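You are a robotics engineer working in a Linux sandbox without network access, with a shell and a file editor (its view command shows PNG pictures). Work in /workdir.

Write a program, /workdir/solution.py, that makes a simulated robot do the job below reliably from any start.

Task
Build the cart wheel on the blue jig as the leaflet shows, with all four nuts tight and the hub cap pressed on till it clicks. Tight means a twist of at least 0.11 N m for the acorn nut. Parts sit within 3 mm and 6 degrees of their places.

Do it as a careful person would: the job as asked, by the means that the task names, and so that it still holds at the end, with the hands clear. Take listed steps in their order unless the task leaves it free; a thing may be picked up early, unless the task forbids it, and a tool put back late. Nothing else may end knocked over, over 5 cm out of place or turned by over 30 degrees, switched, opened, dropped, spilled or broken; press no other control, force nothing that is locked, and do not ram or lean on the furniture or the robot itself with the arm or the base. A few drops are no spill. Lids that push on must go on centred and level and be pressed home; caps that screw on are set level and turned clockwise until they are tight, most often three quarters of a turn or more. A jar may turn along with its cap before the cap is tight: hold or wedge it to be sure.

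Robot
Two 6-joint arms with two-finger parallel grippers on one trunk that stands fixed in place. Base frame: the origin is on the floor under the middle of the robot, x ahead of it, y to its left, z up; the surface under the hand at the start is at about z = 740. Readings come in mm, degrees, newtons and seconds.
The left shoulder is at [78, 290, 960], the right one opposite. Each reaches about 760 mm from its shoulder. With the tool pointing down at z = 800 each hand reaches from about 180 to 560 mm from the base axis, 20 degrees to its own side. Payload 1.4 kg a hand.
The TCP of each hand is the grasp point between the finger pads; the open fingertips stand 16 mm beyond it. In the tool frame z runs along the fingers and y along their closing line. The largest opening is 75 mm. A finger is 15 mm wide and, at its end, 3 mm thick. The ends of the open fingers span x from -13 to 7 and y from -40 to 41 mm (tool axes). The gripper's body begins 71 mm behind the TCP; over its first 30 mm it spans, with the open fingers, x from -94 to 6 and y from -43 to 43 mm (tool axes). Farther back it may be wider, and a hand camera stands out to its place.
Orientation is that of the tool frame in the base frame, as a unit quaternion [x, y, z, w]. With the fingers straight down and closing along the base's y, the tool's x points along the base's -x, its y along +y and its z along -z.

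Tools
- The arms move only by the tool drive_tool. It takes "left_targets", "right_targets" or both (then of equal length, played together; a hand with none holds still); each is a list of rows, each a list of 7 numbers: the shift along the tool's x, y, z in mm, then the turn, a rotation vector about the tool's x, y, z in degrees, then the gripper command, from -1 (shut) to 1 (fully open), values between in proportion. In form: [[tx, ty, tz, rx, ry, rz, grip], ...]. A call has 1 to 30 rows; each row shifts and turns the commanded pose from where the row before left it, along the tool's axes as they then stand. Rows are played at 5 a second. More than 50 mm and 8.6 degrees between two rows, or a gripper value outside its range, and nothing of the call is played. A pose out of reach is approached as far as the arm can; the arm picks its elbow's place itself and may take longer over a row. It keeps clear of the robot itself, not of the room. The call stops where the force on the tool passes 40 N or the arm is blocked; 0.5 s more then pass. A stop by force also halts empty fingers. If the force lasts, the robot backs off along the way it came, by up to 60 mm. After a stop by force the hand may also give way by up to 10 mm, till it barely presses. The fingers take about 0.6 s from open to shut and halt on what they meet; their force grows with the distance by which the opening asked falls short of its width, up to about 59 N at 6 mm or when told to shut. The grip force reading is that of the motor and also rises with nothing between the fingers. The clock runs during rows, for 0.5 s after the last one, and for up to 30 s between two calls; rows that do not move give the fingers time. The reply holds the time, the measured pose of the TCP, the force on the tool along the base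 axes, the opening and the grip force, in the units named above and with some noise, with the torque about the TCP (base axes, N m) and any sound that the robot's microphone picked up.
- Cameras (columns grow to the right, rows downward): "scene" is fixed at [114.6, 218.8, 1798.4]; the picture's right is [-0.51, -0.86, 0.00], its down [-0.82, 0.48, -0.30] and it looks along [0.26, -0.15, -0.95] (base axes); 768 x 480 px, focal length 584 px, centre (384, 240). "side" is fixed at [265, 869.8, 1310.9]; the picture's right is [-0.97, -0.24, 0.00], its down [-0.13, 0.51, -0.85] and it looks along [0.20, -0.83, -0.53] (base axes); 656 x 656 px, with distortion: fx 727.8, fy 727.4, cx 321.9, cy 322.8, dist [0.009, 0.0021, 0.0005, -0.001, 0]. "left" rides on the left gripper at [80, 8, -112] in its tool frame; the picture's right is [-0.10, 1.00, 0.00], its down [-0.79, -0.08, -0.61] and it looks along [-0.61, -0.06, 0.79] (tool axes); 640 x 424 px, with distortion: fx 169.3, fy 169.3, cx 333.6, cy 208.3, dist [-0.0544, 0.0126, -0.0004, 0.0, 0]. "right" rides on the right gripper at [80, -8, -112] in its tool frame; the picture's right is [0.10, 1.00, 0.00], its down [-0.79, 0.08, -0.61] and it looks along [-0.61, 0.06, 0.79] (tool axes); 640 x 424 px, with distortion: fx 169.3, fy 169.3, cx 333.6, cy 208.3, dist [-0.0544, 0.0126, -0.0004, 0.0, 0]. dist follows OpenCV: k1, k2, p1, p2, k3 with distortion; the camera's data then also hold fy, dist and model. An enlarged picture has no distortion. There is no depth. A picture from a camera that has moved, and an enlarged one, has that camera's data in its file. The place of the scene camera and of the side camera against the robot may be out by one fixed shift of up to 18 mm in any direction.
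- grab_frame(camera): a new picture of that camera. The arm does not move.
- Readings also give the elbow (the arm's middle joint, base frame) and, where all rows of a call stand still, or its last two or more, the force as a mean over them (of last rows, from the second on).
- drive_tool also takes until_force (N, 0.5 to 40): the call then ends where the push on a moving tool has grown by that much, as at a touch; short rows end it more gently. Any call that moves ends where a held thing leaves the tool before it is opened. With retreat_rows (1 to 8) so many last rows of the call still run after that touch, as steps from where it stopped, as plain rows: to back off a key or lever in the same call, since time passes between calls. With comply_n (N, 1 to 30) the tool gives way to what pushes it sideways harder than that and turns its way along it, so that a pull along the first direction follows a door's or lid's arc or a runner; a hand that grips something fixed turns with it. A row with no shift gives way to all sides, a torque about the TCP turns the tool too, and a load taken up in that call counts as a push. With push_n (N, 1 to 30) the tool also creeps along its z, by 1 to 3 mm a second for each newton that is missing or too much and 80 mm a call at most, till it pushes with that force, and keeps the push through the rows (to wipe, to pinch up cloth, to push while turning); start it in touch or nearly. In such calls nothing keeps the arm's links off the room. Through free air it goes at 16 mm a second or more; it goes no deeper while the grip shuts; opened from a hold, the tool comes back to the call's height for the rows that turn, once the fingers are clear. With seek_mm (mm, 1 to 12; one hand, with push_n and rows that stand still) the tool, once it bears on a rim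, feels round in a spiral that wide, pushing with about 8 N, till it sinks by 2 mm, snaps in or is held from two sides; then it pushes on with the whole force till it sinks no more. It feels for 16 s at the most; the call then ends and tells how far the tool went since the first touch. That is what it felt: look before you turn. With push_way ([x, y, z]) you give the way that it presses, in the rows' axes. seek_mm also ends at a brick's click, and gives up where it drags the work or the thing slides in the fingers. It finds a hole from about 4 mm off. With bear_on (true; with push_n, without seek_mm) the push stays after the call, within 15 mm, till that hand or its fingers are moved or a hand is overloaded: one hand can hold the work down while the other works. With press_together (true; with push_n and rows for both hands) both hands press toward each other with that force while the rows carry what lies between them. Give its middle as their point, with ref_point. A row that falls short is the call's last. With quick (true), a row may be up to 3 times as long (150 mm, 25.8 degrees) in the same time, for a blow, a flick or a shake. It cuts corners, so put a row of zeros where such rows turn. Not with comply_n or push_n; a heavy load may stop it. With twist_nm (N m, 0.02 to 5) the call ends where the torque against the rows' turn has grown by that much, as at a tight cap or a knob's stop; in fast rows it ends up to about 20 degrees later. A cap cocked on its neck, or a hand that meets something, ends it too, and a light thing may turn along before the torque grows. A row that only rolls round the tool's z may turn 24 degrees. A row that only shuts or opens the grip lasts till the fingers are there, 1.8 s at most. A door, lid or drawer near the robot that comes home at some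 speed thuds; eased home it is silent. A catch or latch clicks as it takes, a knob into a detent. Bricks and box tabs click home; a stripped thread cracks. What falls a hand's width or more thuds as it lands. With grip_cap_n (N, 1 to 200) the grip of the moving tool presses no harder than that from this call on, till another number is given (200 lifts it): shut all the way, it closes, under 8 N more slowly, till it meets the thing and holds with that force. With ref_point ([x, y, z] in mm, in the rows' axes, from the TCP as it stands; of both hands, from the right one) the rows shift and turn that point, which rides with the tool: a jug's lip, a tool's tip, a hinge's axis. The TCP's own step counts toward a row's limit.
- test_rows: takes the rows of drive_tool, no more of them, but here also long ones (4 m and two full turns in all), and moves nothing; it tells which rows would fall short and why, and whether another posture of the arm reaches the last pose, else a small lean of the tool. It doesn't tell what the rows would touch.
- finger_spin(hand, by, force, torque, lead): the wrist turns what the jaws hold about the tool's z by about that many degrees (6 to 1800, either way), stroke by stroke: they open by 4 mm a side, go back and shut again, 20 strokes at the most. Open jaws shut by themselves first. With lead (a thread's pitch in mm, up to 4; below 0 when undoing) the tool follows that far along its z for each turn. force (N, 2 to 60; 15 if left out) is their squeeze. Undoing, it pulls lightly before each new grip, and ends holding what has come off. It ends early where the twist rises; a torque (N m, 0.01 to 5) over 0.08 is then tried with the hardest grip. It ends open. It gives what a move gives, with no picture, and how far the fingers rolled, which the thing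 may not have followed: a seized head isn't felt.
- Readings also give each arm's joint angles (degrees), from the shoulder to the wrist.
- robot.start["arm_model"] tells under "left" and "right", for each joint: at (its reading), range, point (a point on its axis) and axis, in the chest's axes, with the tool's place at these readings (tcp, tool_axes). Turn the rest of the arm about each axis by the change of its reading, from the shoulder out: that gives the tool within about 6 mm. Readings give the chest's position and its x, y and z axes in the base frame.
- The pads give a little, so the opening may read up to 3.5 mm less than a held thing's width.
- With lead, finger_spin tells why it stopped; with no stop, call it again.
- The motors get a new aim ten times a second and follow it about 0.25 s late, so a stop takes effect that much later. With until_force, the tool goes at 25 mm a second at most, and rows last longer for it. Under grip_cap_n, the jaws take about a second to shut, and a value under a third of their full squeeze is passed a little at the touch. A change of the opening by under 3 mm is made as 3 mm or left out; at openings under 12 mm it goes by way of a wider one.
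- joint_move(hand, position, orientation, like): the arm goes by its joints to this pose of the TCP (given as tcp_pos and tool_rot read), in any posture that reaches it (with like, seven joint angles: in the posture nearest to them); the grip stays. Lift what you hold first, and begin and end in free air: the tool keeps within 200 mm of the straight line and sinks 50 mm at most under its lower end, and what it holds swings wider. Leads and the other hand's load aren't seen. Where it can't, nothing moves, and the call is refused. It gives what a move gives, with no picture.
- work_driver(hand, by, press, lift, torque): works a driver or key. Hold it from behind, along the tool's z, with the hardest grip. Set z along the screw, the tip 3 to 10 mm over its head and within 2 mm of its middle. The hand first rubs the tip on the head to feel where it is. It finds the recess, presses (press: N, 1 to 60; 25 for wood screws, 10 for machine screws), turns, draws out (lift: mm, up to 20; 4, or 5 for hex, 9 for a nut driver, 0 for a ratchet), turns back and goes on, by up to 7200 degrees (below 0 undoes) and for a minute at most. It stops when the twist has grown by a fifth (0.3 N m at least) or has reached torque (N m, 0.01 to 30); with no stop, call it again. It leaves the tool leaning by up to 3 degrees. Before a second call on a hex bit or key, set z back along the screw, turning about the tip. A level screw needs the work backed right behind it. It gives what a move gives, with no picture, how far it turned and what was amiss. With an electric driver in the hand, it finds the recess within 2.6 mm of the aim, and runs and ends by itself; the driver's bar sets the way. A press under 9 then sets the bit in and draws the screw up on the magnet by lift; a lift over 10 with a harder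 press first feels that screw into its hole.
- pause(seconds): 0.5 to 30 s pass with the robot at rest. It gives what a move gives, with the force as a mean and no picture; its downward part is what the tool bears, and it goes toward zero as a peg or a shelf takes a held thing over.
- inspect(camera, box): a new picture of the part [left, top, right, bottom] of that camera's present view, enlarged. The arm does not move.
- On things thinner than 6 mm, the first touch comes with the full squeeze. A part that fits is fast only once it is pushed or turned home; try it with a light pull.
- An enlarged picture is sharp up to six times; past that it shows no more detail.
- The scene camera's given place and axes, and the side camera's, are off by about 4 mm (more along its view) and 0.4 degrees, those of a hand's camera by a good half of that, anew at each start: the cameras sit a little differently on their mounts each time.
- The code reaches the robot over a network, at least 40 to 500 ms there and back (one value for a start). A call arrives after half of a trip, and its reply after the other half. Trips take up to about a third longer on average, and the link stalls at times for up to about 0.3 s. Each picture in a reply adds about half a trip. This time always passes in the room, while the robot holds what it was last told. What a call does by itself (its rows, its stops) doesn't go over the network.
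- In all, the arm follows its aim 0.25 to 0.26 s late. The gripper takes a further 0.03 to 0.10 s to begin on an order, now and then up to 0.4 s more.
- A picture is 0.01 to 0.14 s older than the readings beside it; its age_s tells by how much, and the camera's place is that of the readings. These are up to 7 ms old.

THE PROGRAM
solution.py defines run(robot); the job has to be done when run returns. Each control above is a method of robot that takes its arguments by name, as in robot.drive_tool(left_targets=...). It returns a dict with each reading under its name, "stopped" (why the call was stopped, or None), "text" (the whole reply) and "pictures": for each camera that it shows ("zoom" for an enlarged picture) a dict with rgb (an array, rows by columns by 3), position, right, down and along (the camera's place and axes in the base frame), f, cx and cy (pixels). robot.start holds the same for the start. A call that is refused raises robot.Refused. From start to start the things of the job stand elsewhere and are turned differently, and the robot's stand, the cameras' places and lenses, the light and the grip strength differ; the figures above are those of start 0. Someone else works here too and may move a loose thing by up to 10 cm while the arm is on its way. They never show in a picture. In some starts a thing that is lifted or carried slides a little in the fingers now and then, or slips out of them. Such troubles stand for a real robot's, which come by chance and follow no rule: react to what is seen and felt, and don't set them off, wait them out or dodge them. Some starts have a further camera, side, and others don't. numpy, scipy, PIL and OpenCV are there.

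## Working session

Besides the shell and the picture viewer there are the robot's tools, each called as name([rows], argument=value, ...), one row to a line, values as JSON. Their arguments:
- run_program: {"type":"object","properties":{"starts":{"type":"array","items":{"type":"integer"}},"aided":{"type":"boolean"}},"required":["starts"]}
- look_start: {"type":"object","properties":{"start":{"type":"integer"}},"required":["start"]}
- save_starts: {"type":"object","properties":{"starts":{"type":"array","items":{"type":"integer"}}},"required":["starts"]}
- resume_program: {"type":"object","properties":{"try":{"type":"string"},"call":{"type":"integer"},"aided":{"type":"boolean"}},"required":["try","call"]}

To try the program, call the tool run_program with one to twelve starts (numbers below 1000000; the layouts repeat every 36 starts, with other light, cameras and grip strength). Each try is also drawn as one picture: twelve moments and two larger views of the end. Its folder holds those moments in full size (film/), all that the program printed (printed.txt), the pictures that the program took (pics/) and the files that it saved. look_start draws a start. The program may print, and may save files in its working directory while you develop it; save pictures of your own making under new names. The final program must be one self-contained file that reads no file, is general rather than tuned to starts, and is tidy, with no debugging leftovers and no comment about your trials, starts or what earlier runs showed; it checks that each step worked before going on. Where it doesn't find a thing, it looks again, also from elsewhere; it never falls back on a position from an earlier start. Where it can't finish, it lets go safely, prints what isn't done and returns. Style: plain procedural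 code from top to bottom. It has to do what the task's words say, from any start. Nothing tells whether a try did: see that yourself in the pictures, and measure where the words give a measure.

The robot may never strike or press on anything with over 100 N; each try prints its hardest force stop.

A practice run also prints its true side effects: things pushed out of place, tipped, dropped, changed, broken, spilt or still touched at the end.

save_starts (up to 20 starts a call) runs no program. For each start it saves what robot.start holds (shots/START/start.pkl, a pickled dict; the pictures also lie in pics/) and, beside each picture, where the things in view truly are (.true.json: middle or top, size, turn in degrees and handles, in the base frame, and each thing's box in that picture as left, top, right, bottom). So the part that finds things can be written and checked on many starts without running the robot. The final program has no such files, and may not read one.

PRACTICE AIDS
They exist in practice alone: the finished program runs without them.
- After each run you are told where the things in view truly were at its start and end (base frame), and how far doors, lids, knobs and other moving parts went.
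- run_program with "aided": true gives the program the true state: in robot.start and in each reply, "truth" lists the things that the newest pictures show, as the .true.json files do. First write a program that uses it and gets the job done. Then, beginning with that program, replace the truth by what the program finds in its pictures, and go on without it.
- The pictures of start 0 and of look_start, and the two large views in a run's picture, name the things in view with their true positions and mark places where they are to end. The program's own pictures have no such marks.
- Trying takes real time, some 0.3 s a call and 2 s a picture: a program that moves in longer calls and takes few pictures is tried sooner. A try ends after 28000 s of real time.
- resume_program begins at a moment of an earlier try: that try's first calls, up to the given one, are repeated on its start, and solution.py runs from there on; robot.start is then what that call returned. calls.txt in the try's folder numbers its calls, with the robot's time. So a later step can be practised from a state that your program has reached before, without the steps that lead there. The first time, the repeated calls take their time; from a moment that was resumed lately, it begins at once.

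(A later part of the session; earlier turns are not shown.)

```bash
cd /workdir; cat src/p3_vision.py src/p4_shapes.py; cat dev/strayoff.py
```

```text
# ---------------------------------------------------------------- seeing

def camera_frame(picture):
    u, _, v = np.linalg.svd(np.array([picture['right'], picture['down'], picture['along']]).T)
    return pose(u @ v, picture['position'])


def pixels(view, points):
    """Array positions of points given in the camera's frame."""
    return points[..., :2] / np.maximum(points[..., 2:], 1.0) * view['f'] + view['centre']


def look(hand, point, span):
    """An enlarged picture, about span wide at the point; None if the point is out of sight."""
    arm = arms[hand]
    lens = arm['lens']
    seen = apply(inv(hand_pose(hand) @ arm['mount']), point)
    ray = seen[:2] / max(seen[2], 1.0)
    r2 = min(ray @ ray, 4.0)
    middle = ray * (1 + lens['k'][0] * r2 + lens['k'][1] * r2 ** 2) * lens['f'] + lens['centre']
    if not ((middle > 0) & (middle < lens['size'])).all():
        return None
    half = lens['size'] / 2 * np.clip(span * lens['f'] * norm(seen) / seen[2] ** 2 / lens['size'][0], 1 / 6, 0.99)
    middle = np.clip(middle, half, lens['size'] - half)
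    return picture_of(hand, [int(v) for v in (*(middle - half), *(middle + half))])


def picture_of(hand, box):
    arm = arms[hand]
    picture = world['robot'].inspect(camera=hand, box=box)['pictures']['zoom']
    return {'hand': hand, 'pose': hand_pose(hand), 'mount': arm['mount'], 'width': arm['width'], 'slopes': {},
            'rgb': picture['rgb'], 'f': picture['f'], 'centre': np.array([picture['cx'], picture['cy']]) - 0.5}


def eye_of(view):
    return view['pose'] @ view['mount']


def in_picture(view, spots, border=3):
    return ((spots > border) & (spots < np.array(view['rgb'].shape[1::-1]) - 1 - border)).all(-1)


def sample(image, spots):
    spots = spots.astype('f4')
    return cv2.remap(image, spots[..., 0], spots[..., 1], cv2.INTER_LINEAR)


def slopes(view, blur):
    if blur not in view['slopes']:
        image = cv2.GaussianBlur(np.sqrt(view['rgb'].astype('f4') + 8) * 16, (0, 0), blur)
        view['slopes'][blur] = (cv2.Sobel(image, -1, 1, 0, scale=blur / 8), cv2.Sobel(image, -1, 0, 1, scale=blur / 8))
    return view['slopes'][blur]


def contrast(view, blur, spots, normals):
    """Strength of the picture's edges at the spots, as far as they run square to the normals."""
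    gx, gy = (sample(image, spots) for image in slopes(view, blur))
    nx, ny = normals[..., :1].astype('f4'), normals[..., 1:].astype('f4')
    return np.maximum(norm(gx * nx + gy * ny, axis=-1) - 0.7 * norm(gy * nx - gx * ny, axis=-1), 0)


def outline(shape, eye, spacing):
    """Points and tangents along a shape's edges, seen from the eye (all in the shape's frame)."""
    points, tangents = [], []
    for x, y, r, z in shape['rings']:
        n = int(np.clip(2 * np.pi * r / spacing, 10, 120))
        a = (np.arange(n) + 0.5) * 2 * np.pi / n
        points.append(np.c_[x + r * np.cos(a), y + r * np.sin(a), np.full(n, z)])
        tangents.append(np.c_[-np.sin(a), np.cos(a), np.zeros(n)])
    for x, y, *profile in shape['profiles']:
        (r, z), (dr, dz) = np.transpose(profile[:-1]), np.diff(profile, axis=0).T
        n = int(np.clip(2 * np.pi * r.mean() / spacing, 10, 120))
        a = (np.arange(n)[:, None] + 0.5) * 2 * np.pi / n
        facing = ((eye[0] - x) * np.cos(a) + (eye[1] - y) * np.sin(a) - r) * dz - (eye[2] - z) * dr > 0
        turn, corner = np.nonzero(facing[:, 1:] != facing[:, :-1])
        a, r, z = a[turn, 0], r[corner + 1], z[corner + 1]
        points.append(np.c_[x + r * np.cos(a), y + r * np.sin(a), z])
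        tangents.append(np.c_[-np.sin(a), np.cos(a), np.zeros(len(a))])
    lines = list(shape['lines'])
    for x, y, r, low, high in shape['sides']:
        towards = np.arctan2(eye[1] - y, eye[0] - x)
        aside = np.arccos(min(1, r / np.hypot(eye[0] - x, eye[1] - y)))
        for a in (towards - aside, towards + aside):
            lines.append([np.array([x + r * np.cos(a), y + r * np.sin(a), z]) for z in (low, high)])
    for x, y, z, r in shape['balls']:
        away = np.array([x, y, z]) - eye
        right = unit(np.cross(away, [0, 0, 1]))
        up = unit(np.cross(right, away))
        a = np.linspace(0.2, np.pi - 0.2, int(np.clip(np.pi * r / spacing, 5, 30)))[:, None]
        points.append([x, y, z] + r * (np.cos(a) * right + np.sin(a) * up))
        tangents.append(np.cos(a) * up - np.sin(a) * right)
    for a, b in lines:
        n = int(np.clip(norm(b - a) / spacing, 2, 24))
        points.append(a + (np.arange(n)[:, None] + 1) / (n + 1) * (b - a))
        tangents.append(np.tile(unit(b - a), (n, 1)))
    return np.vstack(points), np.vstack(tangents)


def hidden(points, eye, shape, margin):
    """Which points the shape, grown by the margin, hides from the eye (all in the shape's frame)."""
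    way = eye - points + 1e-7
    out = np.zeros(len(points), bool)
    if shape['tubes']:
        x, y, inner, outer, low, high = np.array(shape['tubes'], float).T
        ox, oy, dx, dy, dz = points[:, :1] - x, points[:, 1:2] - y, way[:, :1], way[:, 1:2], way[:, 2:]
        flat = dx ** 2 + dy ** 2
        middle = -(ox * dx + oy * dy) / flat
        nearest = ox ** 2 + oy ** 2 - middle ** 2 * flat
        half = np.sqrt(np.maximum((outer + margin) ** 2 - nearest, 0) / flat)
        a, b = (low - margin - points[:, 2:]) / dz, (high + margin - points[:, 2:]) / dz
        enter = np.maximum(np.maximum(np.minimum(a, b), middle - half), 0)
        leave = np.minimum(np.minimum(np.maximum(a, b), middle + half), 1)
        farthest = nearest + flat * np.maximum((enter - middle) ** 2, (leave - middle) ** 2)
        out |= ((leave > enter) & ((inner == 0) | (farthest > (inner - margin) ** 2))).any(1)
    for planes in shape['hulls']:
        rate = way @ planes[:, :3].T
        cross = (margin - planes[:, 3] - points @ planes[:, :3].T) / rate
        out |= np.where(rate > 0, cross, 1).min(1) > np.where(rate < 0, cross, 0).max(1)
    return out


def place_of(thing, views=()):
    """A thing's pose. That of a held thing is kept against its hand."""
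    if not thing['holder']:
        return thing['pose']
    own = [view['pose'] for view in views if view['hand'] == thing['holder']]
    return (own[0] if own else hand_pose(thing['holder'])) @ thing['pose']


def body_of(thing, views=()):
    """The frame in which a thing's shape is given."""
    return place_of(thing, views) @ thing['shape']['frame']


def visible_edges(view, thing, views, screens, spacing=7):
    """World points, pixel places and pixel normals of the edges of a thing that the view shows."""
    eye, place = eye_of(view), body_of(thing, views)
    local_eye = apply(inv(place), eye[:3, 3])
    points, tangents = outline(thing['shape'], local_eye, spacing * norm(local_eye) / view['f'])
    shown = ~hidden(points, local_eye, thing['shape'], -0.2)
    points, tangents = apply(place, points[shown]), tangents[shown] @ place[:3, :3].T
    seen = apply(inv(eye), points)
    spots = pixels(view, seen)
    shown = in_picture(view, spots) & (seen[:, 2] > 20)
    for other in screens:
        if other is not thing and shown.any():
            back = inv(body_of(other, views))
            shown[shown] = ~hidden(apply(back, points[shown]), apply(back, eye[:3, 3]), other['shape'],
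                                   other['shape']['margin'])
    along = unit(pixels(view, seen + 0.05 * tangents @ eye[:3, :3]) - spots)[shown]
    return points[shown], spots[shown], np.c_[-along[:, 1], along[:, 0]]


def nearest_edges(view, spots, normals, reach):
    """Distance along each normal to the likeliest edge, and how sure that edge is."""
    steps = np.arange(-2 * reach - 2, 2 * reach + 3) / 2
    blur = 1.0 if reach < 5 else 1.5 if reach < 10 else 2.5
    g = contrast(view, blur, spots[:, None] + steps[:, None] * normals[:, None], normals[:, None])
    peak = (g[:, 1:-1] >= g[:, 2:]) & (g[:, 1:-1] > g[:, :-2])
    score = peak * np.minimum(g[:, 1:-1], 10) * np.exp(-0.85 * (steps[1:-1] / reach) ** 2)
    rows, best = np.arange(len(g)), score.argmax(1) + 1
    before, top, after = g[rows, best - 1], g[rows, best], g[rows, best + 1]
    distance = steps[best] + 0.25 * np.clip((before - after) / (before - 2 * top + after - 1e-9), -1, 1)
    return distance, np.clip(top / 2.2 - 0.6, 0, 1) * peak.any(1)


def pose_rows(frame, points, pull):
    """Change of the pixel distances for a small twist of the frame that carries the points."""
    pull = pull @ frame[:3, :3]
    return np.hstack([pull, np.cross(apply(inv(frame), points), pull) * RAD])


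def fit(views, things, free, screens=(), reaches=(10, 6, 3, 2, 2)):
    """Lays the things' edges on those of the views.

    free lists (view or thing, six spreads): these poses are corrected in place. Each thing and each view is told
    as 'match' which share of its edges was found, and as 'count' how many were in sight.
    """
    before = [item['pose'].copy() for item, _ in free]
    spreads = block_diag(*(np.diag(spread) if np.ndim(spread) == 1 else spread for _, spread in free))
    firm = inv(spreads @ spreads.T + 1e-6 * np.eye(len(spreads)))
    screens = [*things, *screens, *(fingers_of(view) for view in views)]
    for reach in reaches:
        found = []
        for view, thing in itertools.product(views, things):
            others = [s for s in screens if not (s['kind'] == thing['kind'] == 'fingers')]
            points, spots, normals = visible_edges(view, thing, views, others)
            if not len(points):
                continue
            eye = eye_of(view)
            seen = apply(inv(eye), points)
            pull = np.c_[normals, -(normals * seen[:, :2]).sum(1) / seen[:, 2]] * view['f'] / seen[:, 2:]
            pull = pull @ eye[:3, :3].T
            rows = np.zeros((len(points), len(firm)))
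            for k, (item, _) in enumerate(free):
                if item is thing:
                    rows[:, 6 * k:6 * k + 6] = pose_rows(place_of(thing, views), points, pull)
                elif 'hand' in item:
                    sign = int(item['hand'] == thing['holder']) - int(item is view)
                    rows[:, 6 * k:6 * k + 6] = sign * pose_rows(item['pose'], points, pull)
            owners = np.tile([id(view), id(thing)], (len(points), 1))
            found.append((rows, *nearest_edges(view, spots, normals, reach), owners))
        if not found:
            break
        rows, distance, sure, owners = (np.concatenate(column) for column in zip(*found))
        back = -np.concatenate([untwist(inv(start) @ item['pose']) for start, (item, _) in zip(before, free)])
        step, scale = np.zeros(len(firm)), max(reach / 3, 0.8)
        for _ in range(6):
            weight = 0.3 * sure / (1 + ((distance - rows @ step) / scale) ** 2) ** 2 / scale ** 2
            step = np.linalg.solve(rows.T @ (rows * weight[:, None]) + firm, rows.T @ (weight * distance) + firm @ back)
        for k, (item, _) in enumerate(free):
            item['pose'] = item['pose'] @ twist(step[6 * k:6 * k + 6])
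    for item in (*views, *things):
        good = (sure * (abs(distance - rows @ step) < 1.3))[(owners == id(item)).any(1)] if found else []
        item['count'], item['match'] = len(good), float(np.sum(good) / max(len(good), 8))


def sweep(views, things, shifts, screens=(), blur=2.0):
    """How well the things' edges show in the views for each of the shifts (world axes)."""
    total, count = np.zeros(len(shifts)), 0
    screens = [*things, *screens, *(fingers_of(view) for view in views if things[0]['kind'] != 'fingers')]
    for view in views:
        edges = [visible_edges(view, thing, views, screens) for thing in things]
        points, _, normals = (np.vstack(column) for column in zip(*edges))
        keep = np.linspace(0, len(points) - 1, min(len(points), 90)).astype(int)
        count += len(keep)
        back = inv(eye_of(view))
        for first in range(0, len(shifts) if len(keep) else 0, 2000):
            spots = pixels(view, apply(back, points[keep]) + shifts[first:first + 2000, None] @ back[:3, :3].T)
            total[first:first + 2000] += np.minimum(contrast(view, blur, spots, normals[keep]) / 6, 1).sum(1)
    return total / max(count, 12)


def grid(*axes):
    """Shifts on a grid; each axis is (direction, reach, step)."""
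    ranges = [np.arange(-int(reach / step), int(reach / step) + 1) * step for _, reach, step in axes]
    return np.stack(np.meshgrid(*ranges), -1).reshape(-1, len(axes)) @ np.array([way for way, _, _ in axes], float)


def level_grid(reach, step):
    return grid(((1, 0, 0), reach, step), ((0, 1, 0), reach, step))


def across_grid(view, point, reach, step):
    """Shifts square to the ray from the view's eye to the point."""
    ray = unit(point - eye_of(view)[:3, 3])
    right = unit(np.cross(ray, eye_of(view)[:3, 1]))
    return grid((right, reach, step), (np.cross(ray, right), reach, step))


def best_shift(views, things, shifts, screens=(), blur=2.0):
    scores = sweep(views, things, shifts, screens, blur) - 0.04 * norm(shifts, axis=1) / norm(shifts, axis=1).max()
    return shift(*shifts[scores.argmax()]), scores.max()


def on_plane(view, spots, height):
    """Where the rays through the spots meet the level plane at that height."""
    eye = eye_of(view)
    spots = np.atleast_2d(spots)
    rays = np.c_[(spots - view['centre']) / view['f'], np.ones(len(spots))] @ eye[:3, :3].T
    return eye[:3, 3] + rays * (height - eye[2, 3]) / np.minimum(rays[:, 2:], -0.05)


# ---------------------------------------------------------------- the shapes

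def shape(rings=(), sides=(), tubes=(), balls=(), lines=(), hulls=(), profiles=(), margin=0.5):
    """Edges and bodies. Rings are (r, z), sides (r, low, high), tubes (inner, outer, low, high), balls (z, r);
    a profile is a chain of (r, z) along a turned surface, of which only the outline shows."""
    def centred(items):
        return [(0, 0, *item) for item in items]
    return {'rings': centred(rings), 'sides': centred(sides), 'tubes': centred(tubes), 'balls': centred(balls),
            'lines': list(lines), 'hulls': [ConvexHull(corners).equations for corners in hulls],
            'profiles': centred(profiles), 'margin': margin, 'frame': np.eye(4)}


def merged(*shapes):
    lists = [key for key, value in shapes[0].items() if isinstance(value, list)]
    return {**shapes[0], **{key: [item for one in shapes for item in one[key]] for key in lists}}


def moved(one, x, y):
    out = {key: [(item[0] + x, item[1] + y, *item[2:]) for item in one[key]]
           for key in ('rings', 'sides', 'tubes', 'balls', 'profiles')}
    out['lines'] = [(a + [x, y, 0], b + [x, y, 0]) for a, b in one['lines']]
    out['hulls'] = [np.c_[p[:, :3], p[:, 3] - p[:, :2] @ [x, y]] for p in one['hulls']]
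    return {**one, **out}


def laid(one, foot, height, slope=0):
    """The shape lying on its side, with the middle of its foot at that x and height."""
    return {**one, 'frame': pose(ry(-90 - slope), (foot, 0, height))}


def corners(count, across, z, turn=0.0):
    a = (turn + (np.arange(count) + 0.5) * 360 / count) * RAD
    r = across / 2 / np.cos(np.pi / count)
    return np.c_[r * np.cos(a), r * np.sin(a), np.full(count, z)]


def loop(points):
    return [(points[i - 1], points[i]) for i in range(len(points))]


def hexagon(across, low, high):
    """A six-sided prism with its flats towards x."""
    foot, top = corners(6, across, low), corners(6, across, high)
    return shape(lines=loop(foot) + loop(top) + list(zip(foot, top)), hulls=[np.vstack([foot, top])])


def bore(r, low, high):
    return [(r + 1, high), (r, high), (r, low), (r + 1, low)]


def at_studs(one):
    return merged(*(moved(one, x, y) for x, y in STUDS))


STUDS = [(x, y) for x in (28.28, -28.28) for y in (-28.28, 28.28)]
POST_TOP, PIN_TOP = 40.5, 72.3
PLATE = corners(4, 170, 10.0)
DISH = [(55, 0.4), (61.7, 0.4), (62.65, 1.4), (62.65, 13.25), (69.7, 13.25), (69.9, 14.6), (69.3, 15.4), (60.8, 15.4),
        (59.3, 12.8), (59.3, 3)]
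DISH_WALL = [(59.6, 62.4, 1.2, 13), (60.4, 62.4, 12, 14.5), (60.9, 69.6, 13.4, 15.2)]
WASHER = [(4.8, 3), (4.4, 2.6), (4.4, 0.4), (4.8, 0), (9.07, 0), (9.47, 0.4), (9.47, 2.6), (9.07, 3)]
SEAL = [(10, 0), (15.1, 0), (16.06, 1), (16.06, 6.8), (15.1, 7.8), (7.2, 7.8), (6.37, 6.9), (6.37, 0)]
CAP = [(10, 0), (19.9, 0), (20.3, 0.4), (20.3, 27.7), (19.5, 30.7), (5, 30.7)]
SHOULDER = [(101.3, 32.2), (98.9, 34.9), (92, 39.9), (65.1, 41.5), (62.9, 39.2)]

SHAPES = {
    'jig': merged(
        shape(rings=[(4.1, PIN_TOP), (10, 12.8)], sides=[(5.9, 13, 70)], tubes=[(0, 5.9, 0, 71)],
              lines=loop(PLATE) + loop(corners(4, 170, 1.0)), hulls=[np.vstack([PLATE, corners(4, 170, 0.0)])]),
        at_studs(shape(rings=[(12.03, POST_TOP)], sides=[(12.03, 10, POST_TOP)], tubes=[(7.3, 12.03, 0, POST_TOP)],
                       lines=loop(corners(6, 13.55, POST_TOP, 30)))),
        *(moved(shape(lines=loop(corners(6, 10, 13.8))), x, y) for x in (72, -72) for y in (72, -72))),
    'bolt': merged(hexagon(13.05, 0.75, 5.3),
                   shape(rings=[(2.95, 22.2)], sides=[(3.95, 6, 20)], tubes=[(0, 3.85, 0, 20.5)])),
    'lower bearing': shape(rings=[(16.47, 0.3), (11.77, 12), (8.47, 12), (7.04, 12)], sides=[(13.85, 4, 11)],
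                           tubes=[(6.2, 14, 0, 11.2), (6.2, 16.3, 0.6, 2)]),
    'upper bearing': shape(rings=[(14, 0.7), (16.55, 11.5), (11.8, 12), (8.55, 12), (6.7, 12)], sides=[(14, 1, 9)],
                           tubes=[(6.2, 14, 0.7, 11.2), (6.2, 16.5, 10.3, 11.5)]),
    'spacer': shape(rings=[(9.3, 1.2), (9.3, 28), (6.15, 28.1)], sides=[(9.3, 2, 27)], tubes=[(6.15, 9.3, 1.2, 28)]),
    'red rim half': merged(
        shape(rings=[(70, 1.9), (62.4, 32.5), (14.05, 52.7)], sides=[(16.5, 36, 51)],
              tubes=[(60, 69.5, 0, 1.9), (14.05, 62.4, 0, 32.5), (14.05, 16.5, 0, 52)]),
        at_studs(shape(rings=[(4.75, 33.5)]))),
    'tyre': shape(profiles=[SHOULDER + [(r, 42 - z) for r, z in SHOULDER[::-1]] + SHOULDER[:2]],
                  tubes=[(63, 101, 10, 32), (63, 91, 2.8, 39.2), (65.3, 72, 1, 41)]),
    'white rim half': merged(
        shape(rings=[(17.5, 3)], profiles=[DISH, bore(17.5, 0, 3)], tubes=[(17.7, 62, -0.6, -0.4), *DISH_WALL]),
        at_studs(shape(rings=[(4.75, 3)], profiles=[bore(4.75, 0, 3)]))),
    'washer': shape(profiles=[WASHER + WASHER[:2]], sides=[(9.47, 0, 3)], tubes=[(4.6, 9.3, 0.3, 2.7)]),
    'nut': merged(hexagon(14.15, 0, 16), shape(balls=[(16.2, 6.5)], tubes=[(0, 5.5, 0, 20)])),
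    'seal': shape(profiles=[SEAL], rings=[(16.06, 6.9)], sides=[(16.06, 1, 6.8)], tubes=[(6.5, 15.9, 0.8, 7)]),
    'cap': shape(profiles=[CAP], sides=[(20.3, 1, 26.7)], tubes=[(0, 20, 0.4, 27.7), (0, 19.3, 1, 30.6)]),
}
FALLEN = {'fallen ' + kind: kind for kind in ('spacer', 'nut', 'bolt', 'washer')}
SHAPES.update({
    'fallen spacer': laid(shape(rings=list(itertools.product((9.3, 6.15), (0, 28))), sides=[(9.3, 0, 28)],
                                tubes=[(6.15, 9.3, 0, 28)]), 14, 9.3),
    'fallen nut': laid(merged(SHAPES['nut'], shape(rings=[(3.8, 0)])), 11.3, 7.1),
    'fallen bolt': laid(SHAPES['bolt'], 15.5, 7.2, 9),
})
WASHER_POST = shape(tubes=[(0, 9.5, -9, 15)])     # keeps the fingertips off a washer as if it were tall
BUILT_SHAPES = {
    'white rim half': merged(shape(rings=[(17.5, 3)], profiles=[DISH], tubes=[(17.7, 62, 0, 2.8), *DISH_WALL]),
                             at_studs(shape(rings=[(4.75, 3)]))),
}

# One finger in the hand's frame, y counted from its pad: the tip, the part behind it, and its edges in the picture.
CORNER = np.array([4.0, 0, 16.8])
KNUCKLE = [[4.4, 0, -10.2], [4.4, 7.6, -10.2], [-30.5, 0, -10.2], [-29, 7.6, -10.2]]
FINGER = [np.array([[4, 0, 16.9], [4.6, 2.5, 16.9], [-7.6, 0, 16.4], [-7.6, 2.5, 16.4], *KNUCKLE]),
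          np.array([*KNUCKLE, [5, 0, -58], [5, 27, -52], [-70, 0, -58], [-66, 27, -52]])]
FINGER_EDGE = np.array([[4.67, 12.16, -22], [4.34, 7.56, -10.24], [4.6, 2.45, 16.93], [3.44, 0, 16.93],
                        [-7.57, -0.04, 16.44], [-28.56, 0.35, -8]])
PALM = np.array(list(itertools.product((-94, 8), (-50, 50), (-71, -190))), float)


def thing_of(kind, place, holder=None):
    return {'kind': kind, 'shape': SHAPES[kind], 'pose': place, 'holder': holder}


def both_fingers(points, width):
    return [(points + [0, width / 2, 0]) * [1, s, 1] for s in (1, -1)]


def finger_shape(width):
    return shape(lines=[edge for points in both_fingers(FINGER_EDGE, width) for edge in loop(points)[1:]])


def fingers_of(view):
    if 'fingers' not in view:
        hulls = [points for part in FINGER for points in both_fingers(part, view['width'])]
        view['fingers'] = {'kind': 'fingers', 'holder': view['hand'], 'pose': np.eye(4),
                           'shape': shape(hulls=[*hulls, PALM], margin=0.7)}
    return view['fingers']


def hand_points(hand, width):
    """Points all over the fingers, the palm and the camera."""
    camera = arms[hand]['mount']
    bodies = [*(points for part in FINGER for points in both_fingers(part, width)), PALM,
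              apply(camera, list(itertools.product((-16, 16), (-16, 16), (-26, 6))))]
    return np.vstack([(body[:, None] + body)[np.triu_indices(8)] / 2 for body in bodies])


def clearance(points, things):
    """The least distance of the points from the things and the table."""
    least = points[:, 2].min() - TABLE
    for thing in things:
        if norm(points - thing['pose'][:3, 3], axis=1).min() > 150:
            continue
        local = apply(inv(body_of(thing)), points)
        for x, y, inner, outer, low, high in thing['shape']['tubes']:
            r = np.hypot(local[:, 0] - x, local[:, 1] - y)
            gaps = [r - outer, (inner or -99) - r, low - local[:, 2], local[:, 2] - high]
            least = min(least, np.max(gaps, axis=0).min())
        for planes in thing['shape']['hulls']:
            least = min(least, (local @ planes[:, :3].T + planes[:, 3]).max(1).min())
    return least

# reruns measure_stray on saved view pairs
exec(open('dev/off.py').read())
import re
for run in sys.argv[1:]:
    w,a,_=pickle.load(open(f'runs/{run}/state_10.pkl','rb')); world.update(w); world['loose']=[]
    old=[l for l in open(f'runs/{run}/log.txt') if 'STRAY' in l]; last=None
    for l in old:
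        c=int(l[1:l.index('|')]);V,T=revive([r for r in records(run,'fit') if r['call']==c][-1])
        spot=crossing(V,[apply(eye_of(v),(0,0,200)) for v in V])[0]
        if last is not None and norm(spot-last)<6: continue
        last=spot
        V=[in_brass(v) for v in V]; ar=[int(brass_near(v,spot,22)) for v in V]
        if min(ar)<20: continue
        print(run,re.sub(' +',' ',l.strip()),ar); print('      ',end=''); measure_stray(V,spot)
```

```bash
cd /workdir; cp -r src /tmp/src_066; DROPS=washer ./st 14; python -m py_compile solution.py; awk 'length>120 && !/  #D$/ {print FILENAME": "FNR}' src/p*.py; df -h /workdir | tail -1
```

```text
/dev/vda        252G  4.2G   77G   6% /
```

run_program(starts=[69,133,131,132])

```text
start 69: the program ran to its end; ended at 3039 s after 1872 calls; force stops 0; side effects: none; picture: runs/066_start69/film.png
truly, at the start (base frame, mm): red rim half middle [400.0, -210.0, 766.0], turned -73.0 degrees; white rim half middle [663.0, -220.0, 748.0], turned -98.0 degrees; ribbed cart tire middle [459.0, 257.0, 761.0], turned -100.0 degrees; flanged bearing middle [417.0, 484.0, 746.0], turned -89.0 degrees; flanged bearing middle [411.0, 432.0, 746.0], turned 4.0 degrees; brass spacer middle [571.0, 475.0, 754.0], turned -112.0 degrees; orange dust seal middle [430.0, -399.0, 744.0], turned -89.0 degrees; rim bolt middle [416.0, 34.0, 751.0], turned -74.0 degrees; yellow zinc washer middle [710.0, 225.0, 758.0], turned -115.0 degrees; rim bolt middle [338.0, 104.0, 751.0], turned -97.0 degrees; yellow zinc washer middle [692.0, 186.0, 758.0], turned -115.0 degrees; rim bolt middle [481.0, -89.0, 751.0], turned -117.0 degrees; yellow zinc washer middle [675.0, 148.0, 758.0], turned -115.0 degrees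; rim bolt middle [377.0, -56.0, 751.0], turned -89.0 degrees; yellow zinc washer middle [657.0, 110.0, 758.0], turned -115.0 degrees; acorn nut middle [426.0, -327.0, 751.0], turned -31.0 degrees
truly, at the end (base frame, mm): red rim half middle [510.0, 25.0, 778.0], turned -90.0 degrees; white rim half middle [511.0, 25.0, 793.0], turned -91.0 degrees; ribbed cart tire middle [511.0, 25.0, 776.0], turned -98.0 degrees; flanged bearing middle [510.0, 25.0, 760.0], turned -166.0 degrees; flanged bearing middle [510.0, 25.0, 801.0], turned -48.0 degrees; brass spacer middle [510.0, 25.0, 780.0], turned -166.0 degrees; orange dust seal middle [430.0, -399.0, 744.0], turned -89.0 degrees; rim bolt middle [482.0, -4.0, 788.0], turned -90.0 degrees; yellow zinc washer middle [464.0, 45.0, 789.0], turned -75.0 degrees; rim bolt middle [538.0, -3.0, 788.0], turned -90.0 degrees; yellow zinc washer middle [538.0, 54.0, 789.0], turned -151.0 degrees; rim bolt middle [482.0, 53.0, 788.0], turned -90.0 degrees; yellow zinc washer middle [560.0, 34.0, 789.0], turned -9.0 degrees; rim bolt middle [538.0, 53.0, 788.0], turned -90.0 degrees; yellow zinc washer middle [538.0, -3.0, 789.0], turned 142.0 degrees; acorn nut middle [426.0, -327.0, 751.0], turned -31.0 degrees
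dropped on purpose
dropped on purpose
the washer has slipped out of the fingers
dropped on purpose
TROUBLE 12 Abort()

start 133: the program ran to its end; ended at 2110 s after 1270 calls; force stops 0; side effects: none; picture: runs/066_start133/film.png
truly, at the start (base frame, mm): 
truly, at the end (base frame, mm): red rim half middle [510.0, 25.0, 778.0], turned -89.0 degrees; white rim half middle [509.0, 25.0, 793.0], turned -91.0 degrees; ribbed cart tire middle [510.0, 25.0, 776.0], turned -76.0 degrees; flanged bearing middle [510.0, 25.0, 760.0], turned -149.0 degrees; flanged bearing middle [510.0, 25.0, 801.0], turned -82.0 degrees; brass spacer middle [510.0, 25.0, 780.0], turned -167.0 degrees; orange dust seal middle [486.0, -407.0, 744.0], turned -110.0 degrees; rim bolt middle [482.0, 53.0, 788.0], turned -91.0 degrees; yellow zinc washer middle [537.0, -3.0, 789.0], turned 99.0 degrees; rim bolt middle [538.0, 53.0, 788.0], turned -90.0 degrees; yellow zinc washer middle [537.0, 53.0, 789.0], turned -102.0 degrees; rim bolt middle [538.0, -3.0, 788.0], turned -90.0 degrees; yellow zinc washer middle [481.0, -3.0, 789.0], turned 36.0 degrees; rim bolt middle [481.0, -3.0, 788.0], turned -30.0 degrees; yellow zinc washer middle [534.0, 35.0, 789.0], turned -47.0 degrees; acorn nut middle [418.0, -343.0, 751.0], turned 25.0 degrees
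dropped on purpose
dropped on purpose
dropped on purpose
the washer has slipped out of the fingers
dropped on purpose
TROUBLE 13 Trouble('no washer was found that a hand can take')

start 131: the program ran to its end; ended at 3234 s after 2046 calls; force stops 0; side effects: none; picture: runs/066_start131/film.png
truly, at the start (base frame, mm): red rim half middle [392.0, -182.0, 766.0], turned -94.0 degrees; white rim half middle [591.0, -200.0, 748.0], turned -96.0 degrees; ribbed cart tire middle [457.0, 269.0, 761.0], turned -92.0 degrees; flanged bearing middle [363.0, 420.0, 746.0], turned -90.0 degrees; flanged bearing middle [453.0, 412.0, 746.0], turned -4.0 degrees; brass spacer middle [584.0, 415.0, 754.0], turned -120.0 degrees; orange dust seal middle [364.0, -300.0, 744.0], turned -54.0 degrees; rim bolt middle [371.0, 108.0, 751.0], turned -65.0 degrees; yellow zinc washer middle [627.0, 226.0, 758.0], turned -90.0 degrees; rim bolt middle [324.0, -30.0, 751.0], turned -77.0 degrees; yellow zinc washer middle [627.0, 184.0, 758.0], turned -90.0 degrees; rim bolt middle [385.0, 42.0, 751.0], turned -91.0 degrees; yellow zinc washer middle [627.0, 142.0, 758.0], turned -90.0 degrees; rim bolt middle [339.0, 62.0, 751.0], turned -92.0 degrees; yellow zinc washer middle [626.0, 100.0, 758.0], turned -90.0 degrees; acorn nut middle [467.0, -290.0, 751.0], turned -16.0 degrees
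truly, at the end (base frame, mm): red rim half middle [511.0, 25.0, 778.0], turned -91.0 degrees; white rim half middle [510.0, 25.0, 793.0], turned -90.0 degrees; ribbed cart tire middle [511.0, 25.0, 776.0], turned -87.0 degrees; flanged bearing middle [510.0, 25.0, 760.0], turned -156.0 degrees; flanged bearing middle [510.0, 25.0, 801.0], turned 33.0 degrees; brass spacer middle [510.0, 25.0, 780.0], turned -162.0 degrees; orange dust seal middle [364.0, -300.0, 744.0], turned -54.0 degrees; rim bolt middle [481.0, -3.0, 788.0], turned -90.0 degrees; yellow zinc washer middle [481.0, -3.0, 789.0], turned -67.0 degrees; rim bolt middle [539.0, -3.0, 788.0], turned -90.0 degrees; yellow zinc washer middle [634.0, 191.0, 749.0], turned -85.0 degrees; rim bolt middle [482.0, 54.0, 788.0], turned -90.0 degrees; yellow zinc washer middle [538.0, 53.0, 789.0], turned -138.0 degrees; rim bolt middle [539.0, 53.0, 788.0], turned -90.0 degrees; yellow zinc washer middle [538.0, -3.0, 789.0], turned -68.0 degrees; acorn nut middle [467.0, -290.0, 751.0], turned -16.0 degrees
the upper bearing has slipped out of the fingers
dropped on purpose
dropped on purpose
the washer has slipped out of the fingers
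dropped on purpose
TROUBLE 13 Trouble('no washer was found that a hand can take')

start 132: the program ran to its end; ended at 2059 s after 1410 calls; force stops 0; side effects: none; picture: runs/066_start132/film.png
truly, at the start (base frame, mm): red rim half middle [426.0, -166.0, 766.0], turned -88.0 degrees; white rim half middle [597.0, -190.0, 748.0], turned -97.0 degrees; ribbed cart tire middle [468.0, 265.0, 761.0], turned -85.0 degrees; flanged bearing middle [333.0, 433.0, 746.0], turned -78.0 degrees; flanged bearing middle [532.0, 415.0, 746.0], turned -8.0 degrees; brass spacer middle [607.0, 456.0, 754.0], turned -86.0 degrees; orange dust seal middle [373.0, -341.0, 744.0], turned -102.0 degrees; rim bolt middle [363.0, 124.0, 751.0], turned -109.0 degrees; yellow zinc washer middle [641.0, 235.0, 758.0], turned -100.0 degrees; rim bolt middle [336.0, 34.0, 751.0], turned -99.0 degrees; yellow zinc washer middle [634.0, 193.0, 758.0], turned -100.0 degrees; rim bolt middle [390.0, 1.0, 751.0], turned -103.0 degrees; yellow zinc washer middle [627.0, 152.0, 758.0], turned -100.0 degrees; rim bolt middle [318.0, -68.0, 751.0], turned -106.0 degrees; yellow zinc washer middle [620.0, 110.0, 758.0], turned -100.0 degrees; acorn nut middle [419.0, -342.0, 751.0], turned 1.0 degrees
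truly, at the end (base frame, mm): red rim half middle [509.0, 25.0, 778.0], turned -90.0 degrees; white rim half middle [509.0, 25.0, 793.0], turned -89.0 degrees; ribbed cart tire middle [509.0, 25.0, 776.0], turned -76.0 degrees; flanged bearing middle [510.0, 25.0, 760.0], turned -151.0 degrees; flanged bearing middle [510.0, 25.0, 801.0], turned -52.0 degrees; brass spacer middle [510.0, 25.0, 780.0], turned -135.0 degrees; orange dust seal middle [373.0, -341.0, 744.0], turned -102.0 degrees; rim bolt middle [481.0, -3.0, 788.0], turned -90.0 degrees; yellow zinc washer middle [537.0, 53.0, 789.0], turned -5.0 degrees; rim bolt middle [538.0, 53.0, 788.0], turned -90.0 degrees; yellow zinc washer middle [481.0, -4.0, 789.0], turned 178.0 degrees; rim bolt middle [481.0, 53.0, 788.0], turned -90.0 degrees; yellow zinc washer middle [537.0, -3.0, 789.0], turned -60.0 degrees; rim bolt middle [538.0, -3.0, 788.0], turned -90.0 degrees; yellow zinc washer middle [631.0, 116.0, 749.0], turned -112.0 degrees; acorn nut middle [419.0, -342.0, 751.0], turned 1.0 degrees
the tyre hangs askew in the fingers
dropped on purpose
dropped on purpose
dropped on purpose
TROUBLE 13 Trouble('no washer was found that a hand can take')
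```

```bash
cd /workdir; for s in 131 132; do echo "== $s"; W=170 ./lg 066_start$s | awk '/STEP 13/{p=1} p' | grep -v "line \|sight\|enter\|lead" | cut -c1-170 | tail -n 70; done
```

```text
== 131
[1749|2689s] identify [629.14 159.76 759.] [('seal', 0.28, 70), ('spacer', 0.21, 56), ('washer', 0.55, 32)]
[1752|2693s] identify [629.67 173.22 759.] [('seal', 0.28, 69), ('spacer', 0.28, 54), ('washer', 0.45, 30)]
[1790|2765s] yellow [] []
[1790|2765s] yellow [] []
[1794|2771s] yellow [] []
[1794|2771s] yellow [] []
[1798|2777s] yellow [] []
[1798|2777s] yellow [] []
[1801|2782s] identify [634.81 167.67 759.] [('seal', 0.26, 75), ('spacer', 0.17, 58), ('washer', 0.45, 32)]
[1803|2786s] identify [634.81 167.67 759.] [('seal', 0.16, 137), ('spacer', 0.22, 113), ('washer', 0.45, 58)]
[1809|2797s] areas [232. 169. 139.]
[1809|2797s] STRAY [641.43 170.42 747.57] 0.49 91.50 [1.0, 0.71, 0.7] 0 [0.11 0.51 0.44]
[1812|2806s] identify [632.94 161.88 759.] [('seal', 0.32, 71), ('spacer', 0.19, 54), ('washer', 0.45, 30)]
[1821|2827s] identify [633.14 171.93 759.] [('seal', 0.22, 85), ('spacer', 0.21, 66), ('washer', 0.45, 36)]
[1823|2831s] identify [633.14 171.93 759.] [('seal', 0.21, 141), ('spacer', 0.21, 108), ('washer', 0.45, 58)]
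[1829|2842s] areas [213. 161. 135.]
[1829|2842s] STRAY [641.68 170.06 747.45] 0.48 114.09 [1.0, 0.71, 0.67] 0 [0.16 0.36 0.22]
[1838|2860s] identify [629.29 173.66 759.] [('seal', 0.25, 69), ('spacer', 0.24, 54), ('washer', 0.45, 30)]
[1843|2867s] identify [633.95 175.64 759.] [('seal', 0.21, 83), ('spacer', 0.22, 64), ('washer', 0.45, 36)]
[1850|2878s] identify [629.21 180.55 759.] [('seal', 0.26, 68), ('spacer', 0.23, 56), ('washer', 0.45, 30)]
[1852|2882s] identify [629.21 180.55 759.] [('seal', 0.23, 132), ('spacer', 0.18, 115), ('washer', 0.45, 58)]
[1858|2894s] areas [182. 151. 138.]
[1858|2894s] STRAY [641.92 170.04 747.69] 0.38 78.64 [1.0, 0.73, 0.76] 0 [0.06 0.48 0.52]
[1878|2932s] yellow [] []
[1878|2932s] yellow [] []
[1882|2938s] yellow [] []
[1882|2938s] yellow [] []
[1886|2944s] yellow [] []
[1886|2944s] yellow [] []
[1889|2948s] identify [634.67 167.01 759.] [('seal', 0.24, 75), ('spacer', 0.13, 58), ('washer', 0.45, 32)]
[1891|2953s] identify [634.67 167.01 759.] [('seal', 0.21, 134), ('spacer', 0.22, 109), ('washer', 0.45, 56)]
[1897|2964s] areas [235. 173. 126.]
[1897|2964s] STRAY [641.24 170.19 747.59] 0.55 61.20 [1.0, 0.79, 0.71] 0 [0.11 0.43 0.49]
[1900|2970s] identify [633.2 161.86 759.] [('seal', 0.22, 71), ('spacer', 0.2, 56), ('washer', 0.45, 32)]
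[1909|2991s] identify [632.72 171.79 759.] [('seal', 0.15, 82), ('spacer', 0.26, 66), ('washer', 0.45, 36)]
[1911|2995s] identify [632.72 171.79 759.] [('seal', 0.24, 134), ('spacer', 0.23, 109), ('washer', 0.45, 56)]
[1917|3006s] areas [214. 163. 133.]
[1917|3006s] STRAY [641.2 170.32 747.71] 0.69 59.60 [0.97, 0.69, 0.68] 0 [0.43 0.54 0.38]
[1926|3024s] identify [626.82 172.38 759.] [('seal', 0.19, 71), ('spacer', 0.29, 54), ('washer', 0.45, 30)]
[1931|3030s] identify [633.05 175.52 759.] [('seal', 0.21, 83), ('spacer', 0.22, 66), ('washer', 0.45, 36)]
[1938|3041s] identify [629.92 180.88 759.] [('seal', 0.25, 68), ('spacer', 0.27, 56), ('washer', 0.45, 30)]
[1940|3046s] identify [629.92 180.88 759.] [('seal', 0.22, 136), ('spacer', 0.21, 109), ('washer', 0.45, 58)]
[1946|3057s] areas [192. 159. 140.]
[1946|3057s] STRAY [641.55 170.35 748.] 0.61 45.92 [0.97, 0.83, 0.74] 0 [0.28 0.75 0.49]
[1966|3095s] yellow [] []
[1966|3095s] yellow [] []
[1970|3101s] yellow [] []
[1970|3101s] yellow [] []
[1974|3107s] yellow [] []
[1974|3107s] yellow [] []
[1977|3111s] identify [633.85 167.26 759.] [('seal', 0.28, 75), ('spacer', 0.17, 58), ('washer', 0.45, 32)]
[1979|3115s] identify [633.85 167.26 759.] [('seal', 0.17, 133), ('spacer', 0.22, 111), ('washer', 0.45, 56)]
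[1985|3126s] areas [229. 177. 125.]
[1985|3126s] STRAY [641.78 170.1 747.37] 0.93 68.67 [1.0, 0.75, 0.68] 0 [0.46 0.4 0.42]
[1988|3132s] identify [632.15 161.29 759.] [('seal', 0.29, 71), ('spacer', 0.16, 54), ('washer', 0.45, 30)]
[1997|3153s] identify [634.25 172.14 759.] [('seal', 0.19, 83), ('spacer', 0.22, 66), ('washer', 0.45, 36)]
[1999|3157s] identify [634.25 172.14 759.] [('seal', 0.21, 139), ('spacer', 0.16, 116), ('washer', 0.45, 60)]
[2005|3168s] areas [217. 172. 135.]
[2005|3168s] STRAY [641.43 169.99 747.54] 0.45 77.30 [0.97, 0.79, 0.7] 0 [0.16 0.21 0.24]
[2014|3186s] identify [628. 172.35 759.] [('seal', 0.25, 69), ('spacer', 0.3, 54), ('washer', 0.45, 30)]
[2019|3192s] identify [632.51 175.58 759.] [('seal', 0.21, 83), ('spacer', 0.23, 66), ('washer', 0.45, 36)]
[2026|3203s] identify [629.96 180.3 759.] [('seal', 0.26, 68), ('spacer', 0.24, 56), ('washer', 0.45, 30)]
[2042|3227s] TROUBLE no washer was found that a hand can take
[2042|3227s] CHECKPOINT trouble real 4284 cpu 420
the upper bearing has slipped out of the fingers
dropped on purpose
dropped on purpose
the washer has slipped out of the fingers
dropped on purpose
TROUBLE 13 Trouble('no washer was found that a hand can take')
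== 132
[1162|1644s] yellow [] []
[1162|1644s] yellow [] []
[1165|1648s] identify [628.75 131.53 759.] [('seal', 0.21, 71), ('spacer', 0.13, 53), ('washer', 0.45, 34)]
[1167|1652s] identify [628.75 131.53 759.] [('seal', 0.18, 146), ('spacer', 0.09, 118), ('washer', 0.45, 64)]
[1173|1663s] areas [213. 152. 132.]
[1173|1663s] STRAY [631.75 135.03 747.59] 1.31 -25.98 [0.78, 0.82, 0.61] 0 [0.4 0.35 0.47]
[1180|1684s] identify [624.52 131.99 759.] [('seal', 0.3, 42), ('spacer', 0.12, 32), ('washer', 0.45, 30)]
[1182|1688s] identify [624.52 131.99 759.] [('seal', 0.19, 146), ('spacer', 0.12, 120), ('washer', 0.45, 62)]
[1188|1699s] areas [207. 141. 129.]
[1188|1699s] STRAY [631.65 135.18 747.69] 1.72 5.23 [0.78, 0.81, 0.69] 0 [0.23 0.26 0.46]
[1191|1707s] identify [628.63 138.45 759.] [('seal', 0.21, 86), ('spacer', 0.25, 66), ('washer', 0.45, 36)]
[1201|1725s] identify [624.87 140.08 759.] [('seal', 0.26, 69), ('spacer', 0.17, 54), ('washer', 0.42, 30)]
[1206|1731s] identify [625.67 143.8 759.] [('seal', 0.18, 82), ('spacer', 0.13, 65), ('washer', 0.45, 34)]
[1219|1749s] identify [357.01 -112.81 742.] [('seal', 0.0, 72), ('spacer', 0.01, 57), ('washer', 0.03, 30)]
[1220|1749s] identify [588.54 -295.16 742.] [('seal', 0.03, 69), ('spacer', 0.01, 45), ('washer', 0.02, 28)]
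[1221|1749s] identify [451.26 -102.56 742.] [('seal', 0.05, 68), ('spacer', 0.02, 52), ('washer', 0.03, 28)]
[1222|1749s] identify [408.23 -127.15 742.] [('seal', 0.01, 73), ('spacer', 0.01, 58), ('washer', 0.0, 30)]
[1223|1749s] identify [531.17 -233.7 742.] [('seal', 0.06, 48), ('spacer', 0.02, 38), ('washer', 0.03, 25)]
[1224|1749s] identify [309.88 -121. 742.] [('seal', 0.08, 74), ('spacer', 0.1, 58), ('washer', 0.19, 30)]
[1240|1775s] yellow [] []
[1240|1775s] yellow [] []
[1244|1780s] yellow [] []
[1244|1780s] yellow [] []
[1248|1786s] yellow [] []
[1248|1786s] yellow [] []
[1251|1790s] identify [627.28 131.87 759.] [('seal', 0.16, 71), ('spacer', 0.28, 48), ('washer', 0.45, 34)]
[1253|1794s] identify [627.28 131.87 759.] [('seal', 0.18, 152), ('spacer', 0.1, 120), ('washer', 0.45, 64)]
[1259|1806s] areas [213. 150. 136.]
[1259|1806s] STRAY [631.75 135.16 747.53] 1.37 0.84 [0.78, 0.85, 0.75] 0 [0.1 0.26 0.18]
[1266|1827s] identify [624.35 133.17 759.] [('seal', 0.42, 45), ('spacer', 0.11, 40), ('washer', 0.45, 30)]
[1268|1831s] identify [624.35 133.17 759.] [('seal', 0.19, 144), ('spacer', 0.16, 121), ('washer', 0.45, 62)]
[1274|1842s] areas [205. 146. 129.]
[1274|1842s] STRAY [631.99 135.17 747.25] 1.47 16.90 [0.78, 0.82, 0.73] 0 [0.37 0.19 0.56]
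[1277|1850s] identify [628.93 137.1 759.] [('seal', 0.2, 85), ('spacer', 0.21, 66), ('washer', 0.45, 36)]
[1287|1868s] identify [623.97 138.2 759.] [('seal', 0.3, 69), ('spacer', 0.22, 54), ('washer', 0.45, 30)]
[1292|1874s] identify [627.61 141.27 759.] [('seal', 0.14, 83), ('spacer', 0.25, 60), ('washer', 0.45, 36)]
[1305|1892s] identify [355.26 -111.89 742.] [('seal', 0.02, 73), ('spacer', 0.01, 57), ('washer', 0.01, 30)]
[1306|1892s] identify [449.53 -101.64 742.] [('seal', 0.03, 68), ('spacer', 0.02, 54), ('washer', 0.09, 28)]
[1307|1892s] identify [410.59 -126.23 742.] [('seal', 0.02, 73), ('spacer', 0.01, 58), ('washer', 0.02, 30)]
[1308|1892s] identify [588.89 -292.23 742.] [('seal', 0.02, 69), ('spacer', 0.01, 48), ('washer', 0.03, 28)]
[1309|1892s] identify [310.18 -122.14 742.] [('seal', 0.1, 74), ('spacer', 0.08, 58), ('washer', 0.09, 30)]
[1325|1917s] yellow [] []
[1325|1917s] yellow [] []
[1329|1922s] yellow [] []
[1329|1922s] yellow [] []
[1333|1928s] yellow [] []
[1333|1928s] yellow [] []
[1336|1932s] identify [627.46 131.73 759.] [('seal', 0.21, 73), ('spacer', 0.22, 50), ('washer', 0.45, 34)]
[1338|1936s] identify [627.46 131.73 759.] [('seal', 0.14, 148), ('spacer', 0.16, 118), ('washer', 0.45, 62)]
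[1344|1948s] areas [212. 151. 134.]
[1344|1948s] STRAY [632.02 134.88 747.42] 1.22 3.08 [0.81, 0.85, 0.75] 0 [0.03 0.25 0.27]
[1351|1969s] identify [626.17 133.07 759.] [('seal', 0.41, 44), ('spacer', 0.17, 34), ('washer', 0.4, 30)]
[1353|1974s] identify [626.17 133.07 759.] [('seal', 0.17, 148), ('spacer', 0.14, 122), ('washer', 0.45, 62)]
[1359|1985s] areas [205. 143. 130.]
[1359|1985s] STRAY [631.88 135.11 747.71] 1.74 5.62 [0.75, 0.83, 0.73] 0 [0.29 0.27 0.25]
[1362|1993s] identify [629.11 138.58 759.] [('seal', 0.26, 86), ('spacer', 0.19, 66), ('washer', 0.45, 36)]
[1372|2011s] identify [624.11 140.12 759.] [('seal', 0.3, 69), ('spacer', 0.17, 54), ('washer', 0.45, 30)]
[1377|2018s] identify [627.12 142.12 759.] [('seal', 0.19, 83), ('spacer', 0.24, 60), ('washer', 0.45, 34)]
[1390|2035s] identify [411.61 -130.33 742.] [('seal', 0.01, 74), ('spacer', 0.01, 58), ('washer', 0.02, 30)]
[1391|2035s] identify [450.55 -103.69 742.] [('seal', 0.03, 69), ('spacer', 0.02, 54), ('washer', 0.02, 28)]
[1392|2035s] identify [358.33 -113.94 742.] [('seal', 0.01, 73), ('spacer', 0.02, 57), ('washer', 0.02, 30)]
[1393|2035s] identify [589.91 -296.33 742.] [('seal', 0.02, 69), ('spacer', 0.01, 46), ('washer', 0.01, 28)]
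[1394|2035s] identify [311.19 -126.23 742.] [('seal', 0.08, 74), ('spacer', 0.1, 59), ('washer', 0.13, 32)]
[1406|2053s] TROUBLE no washer was found that a hand can take
[1406|2053s] CHECKPOINT trouble real 2820 cpu 290
the tyre hangs askew in the fingers
dropped on purpose
dropped on purpose
dropped on purpose
TROUBLE 13 Trouble('no washer was found that a hand can take')
```

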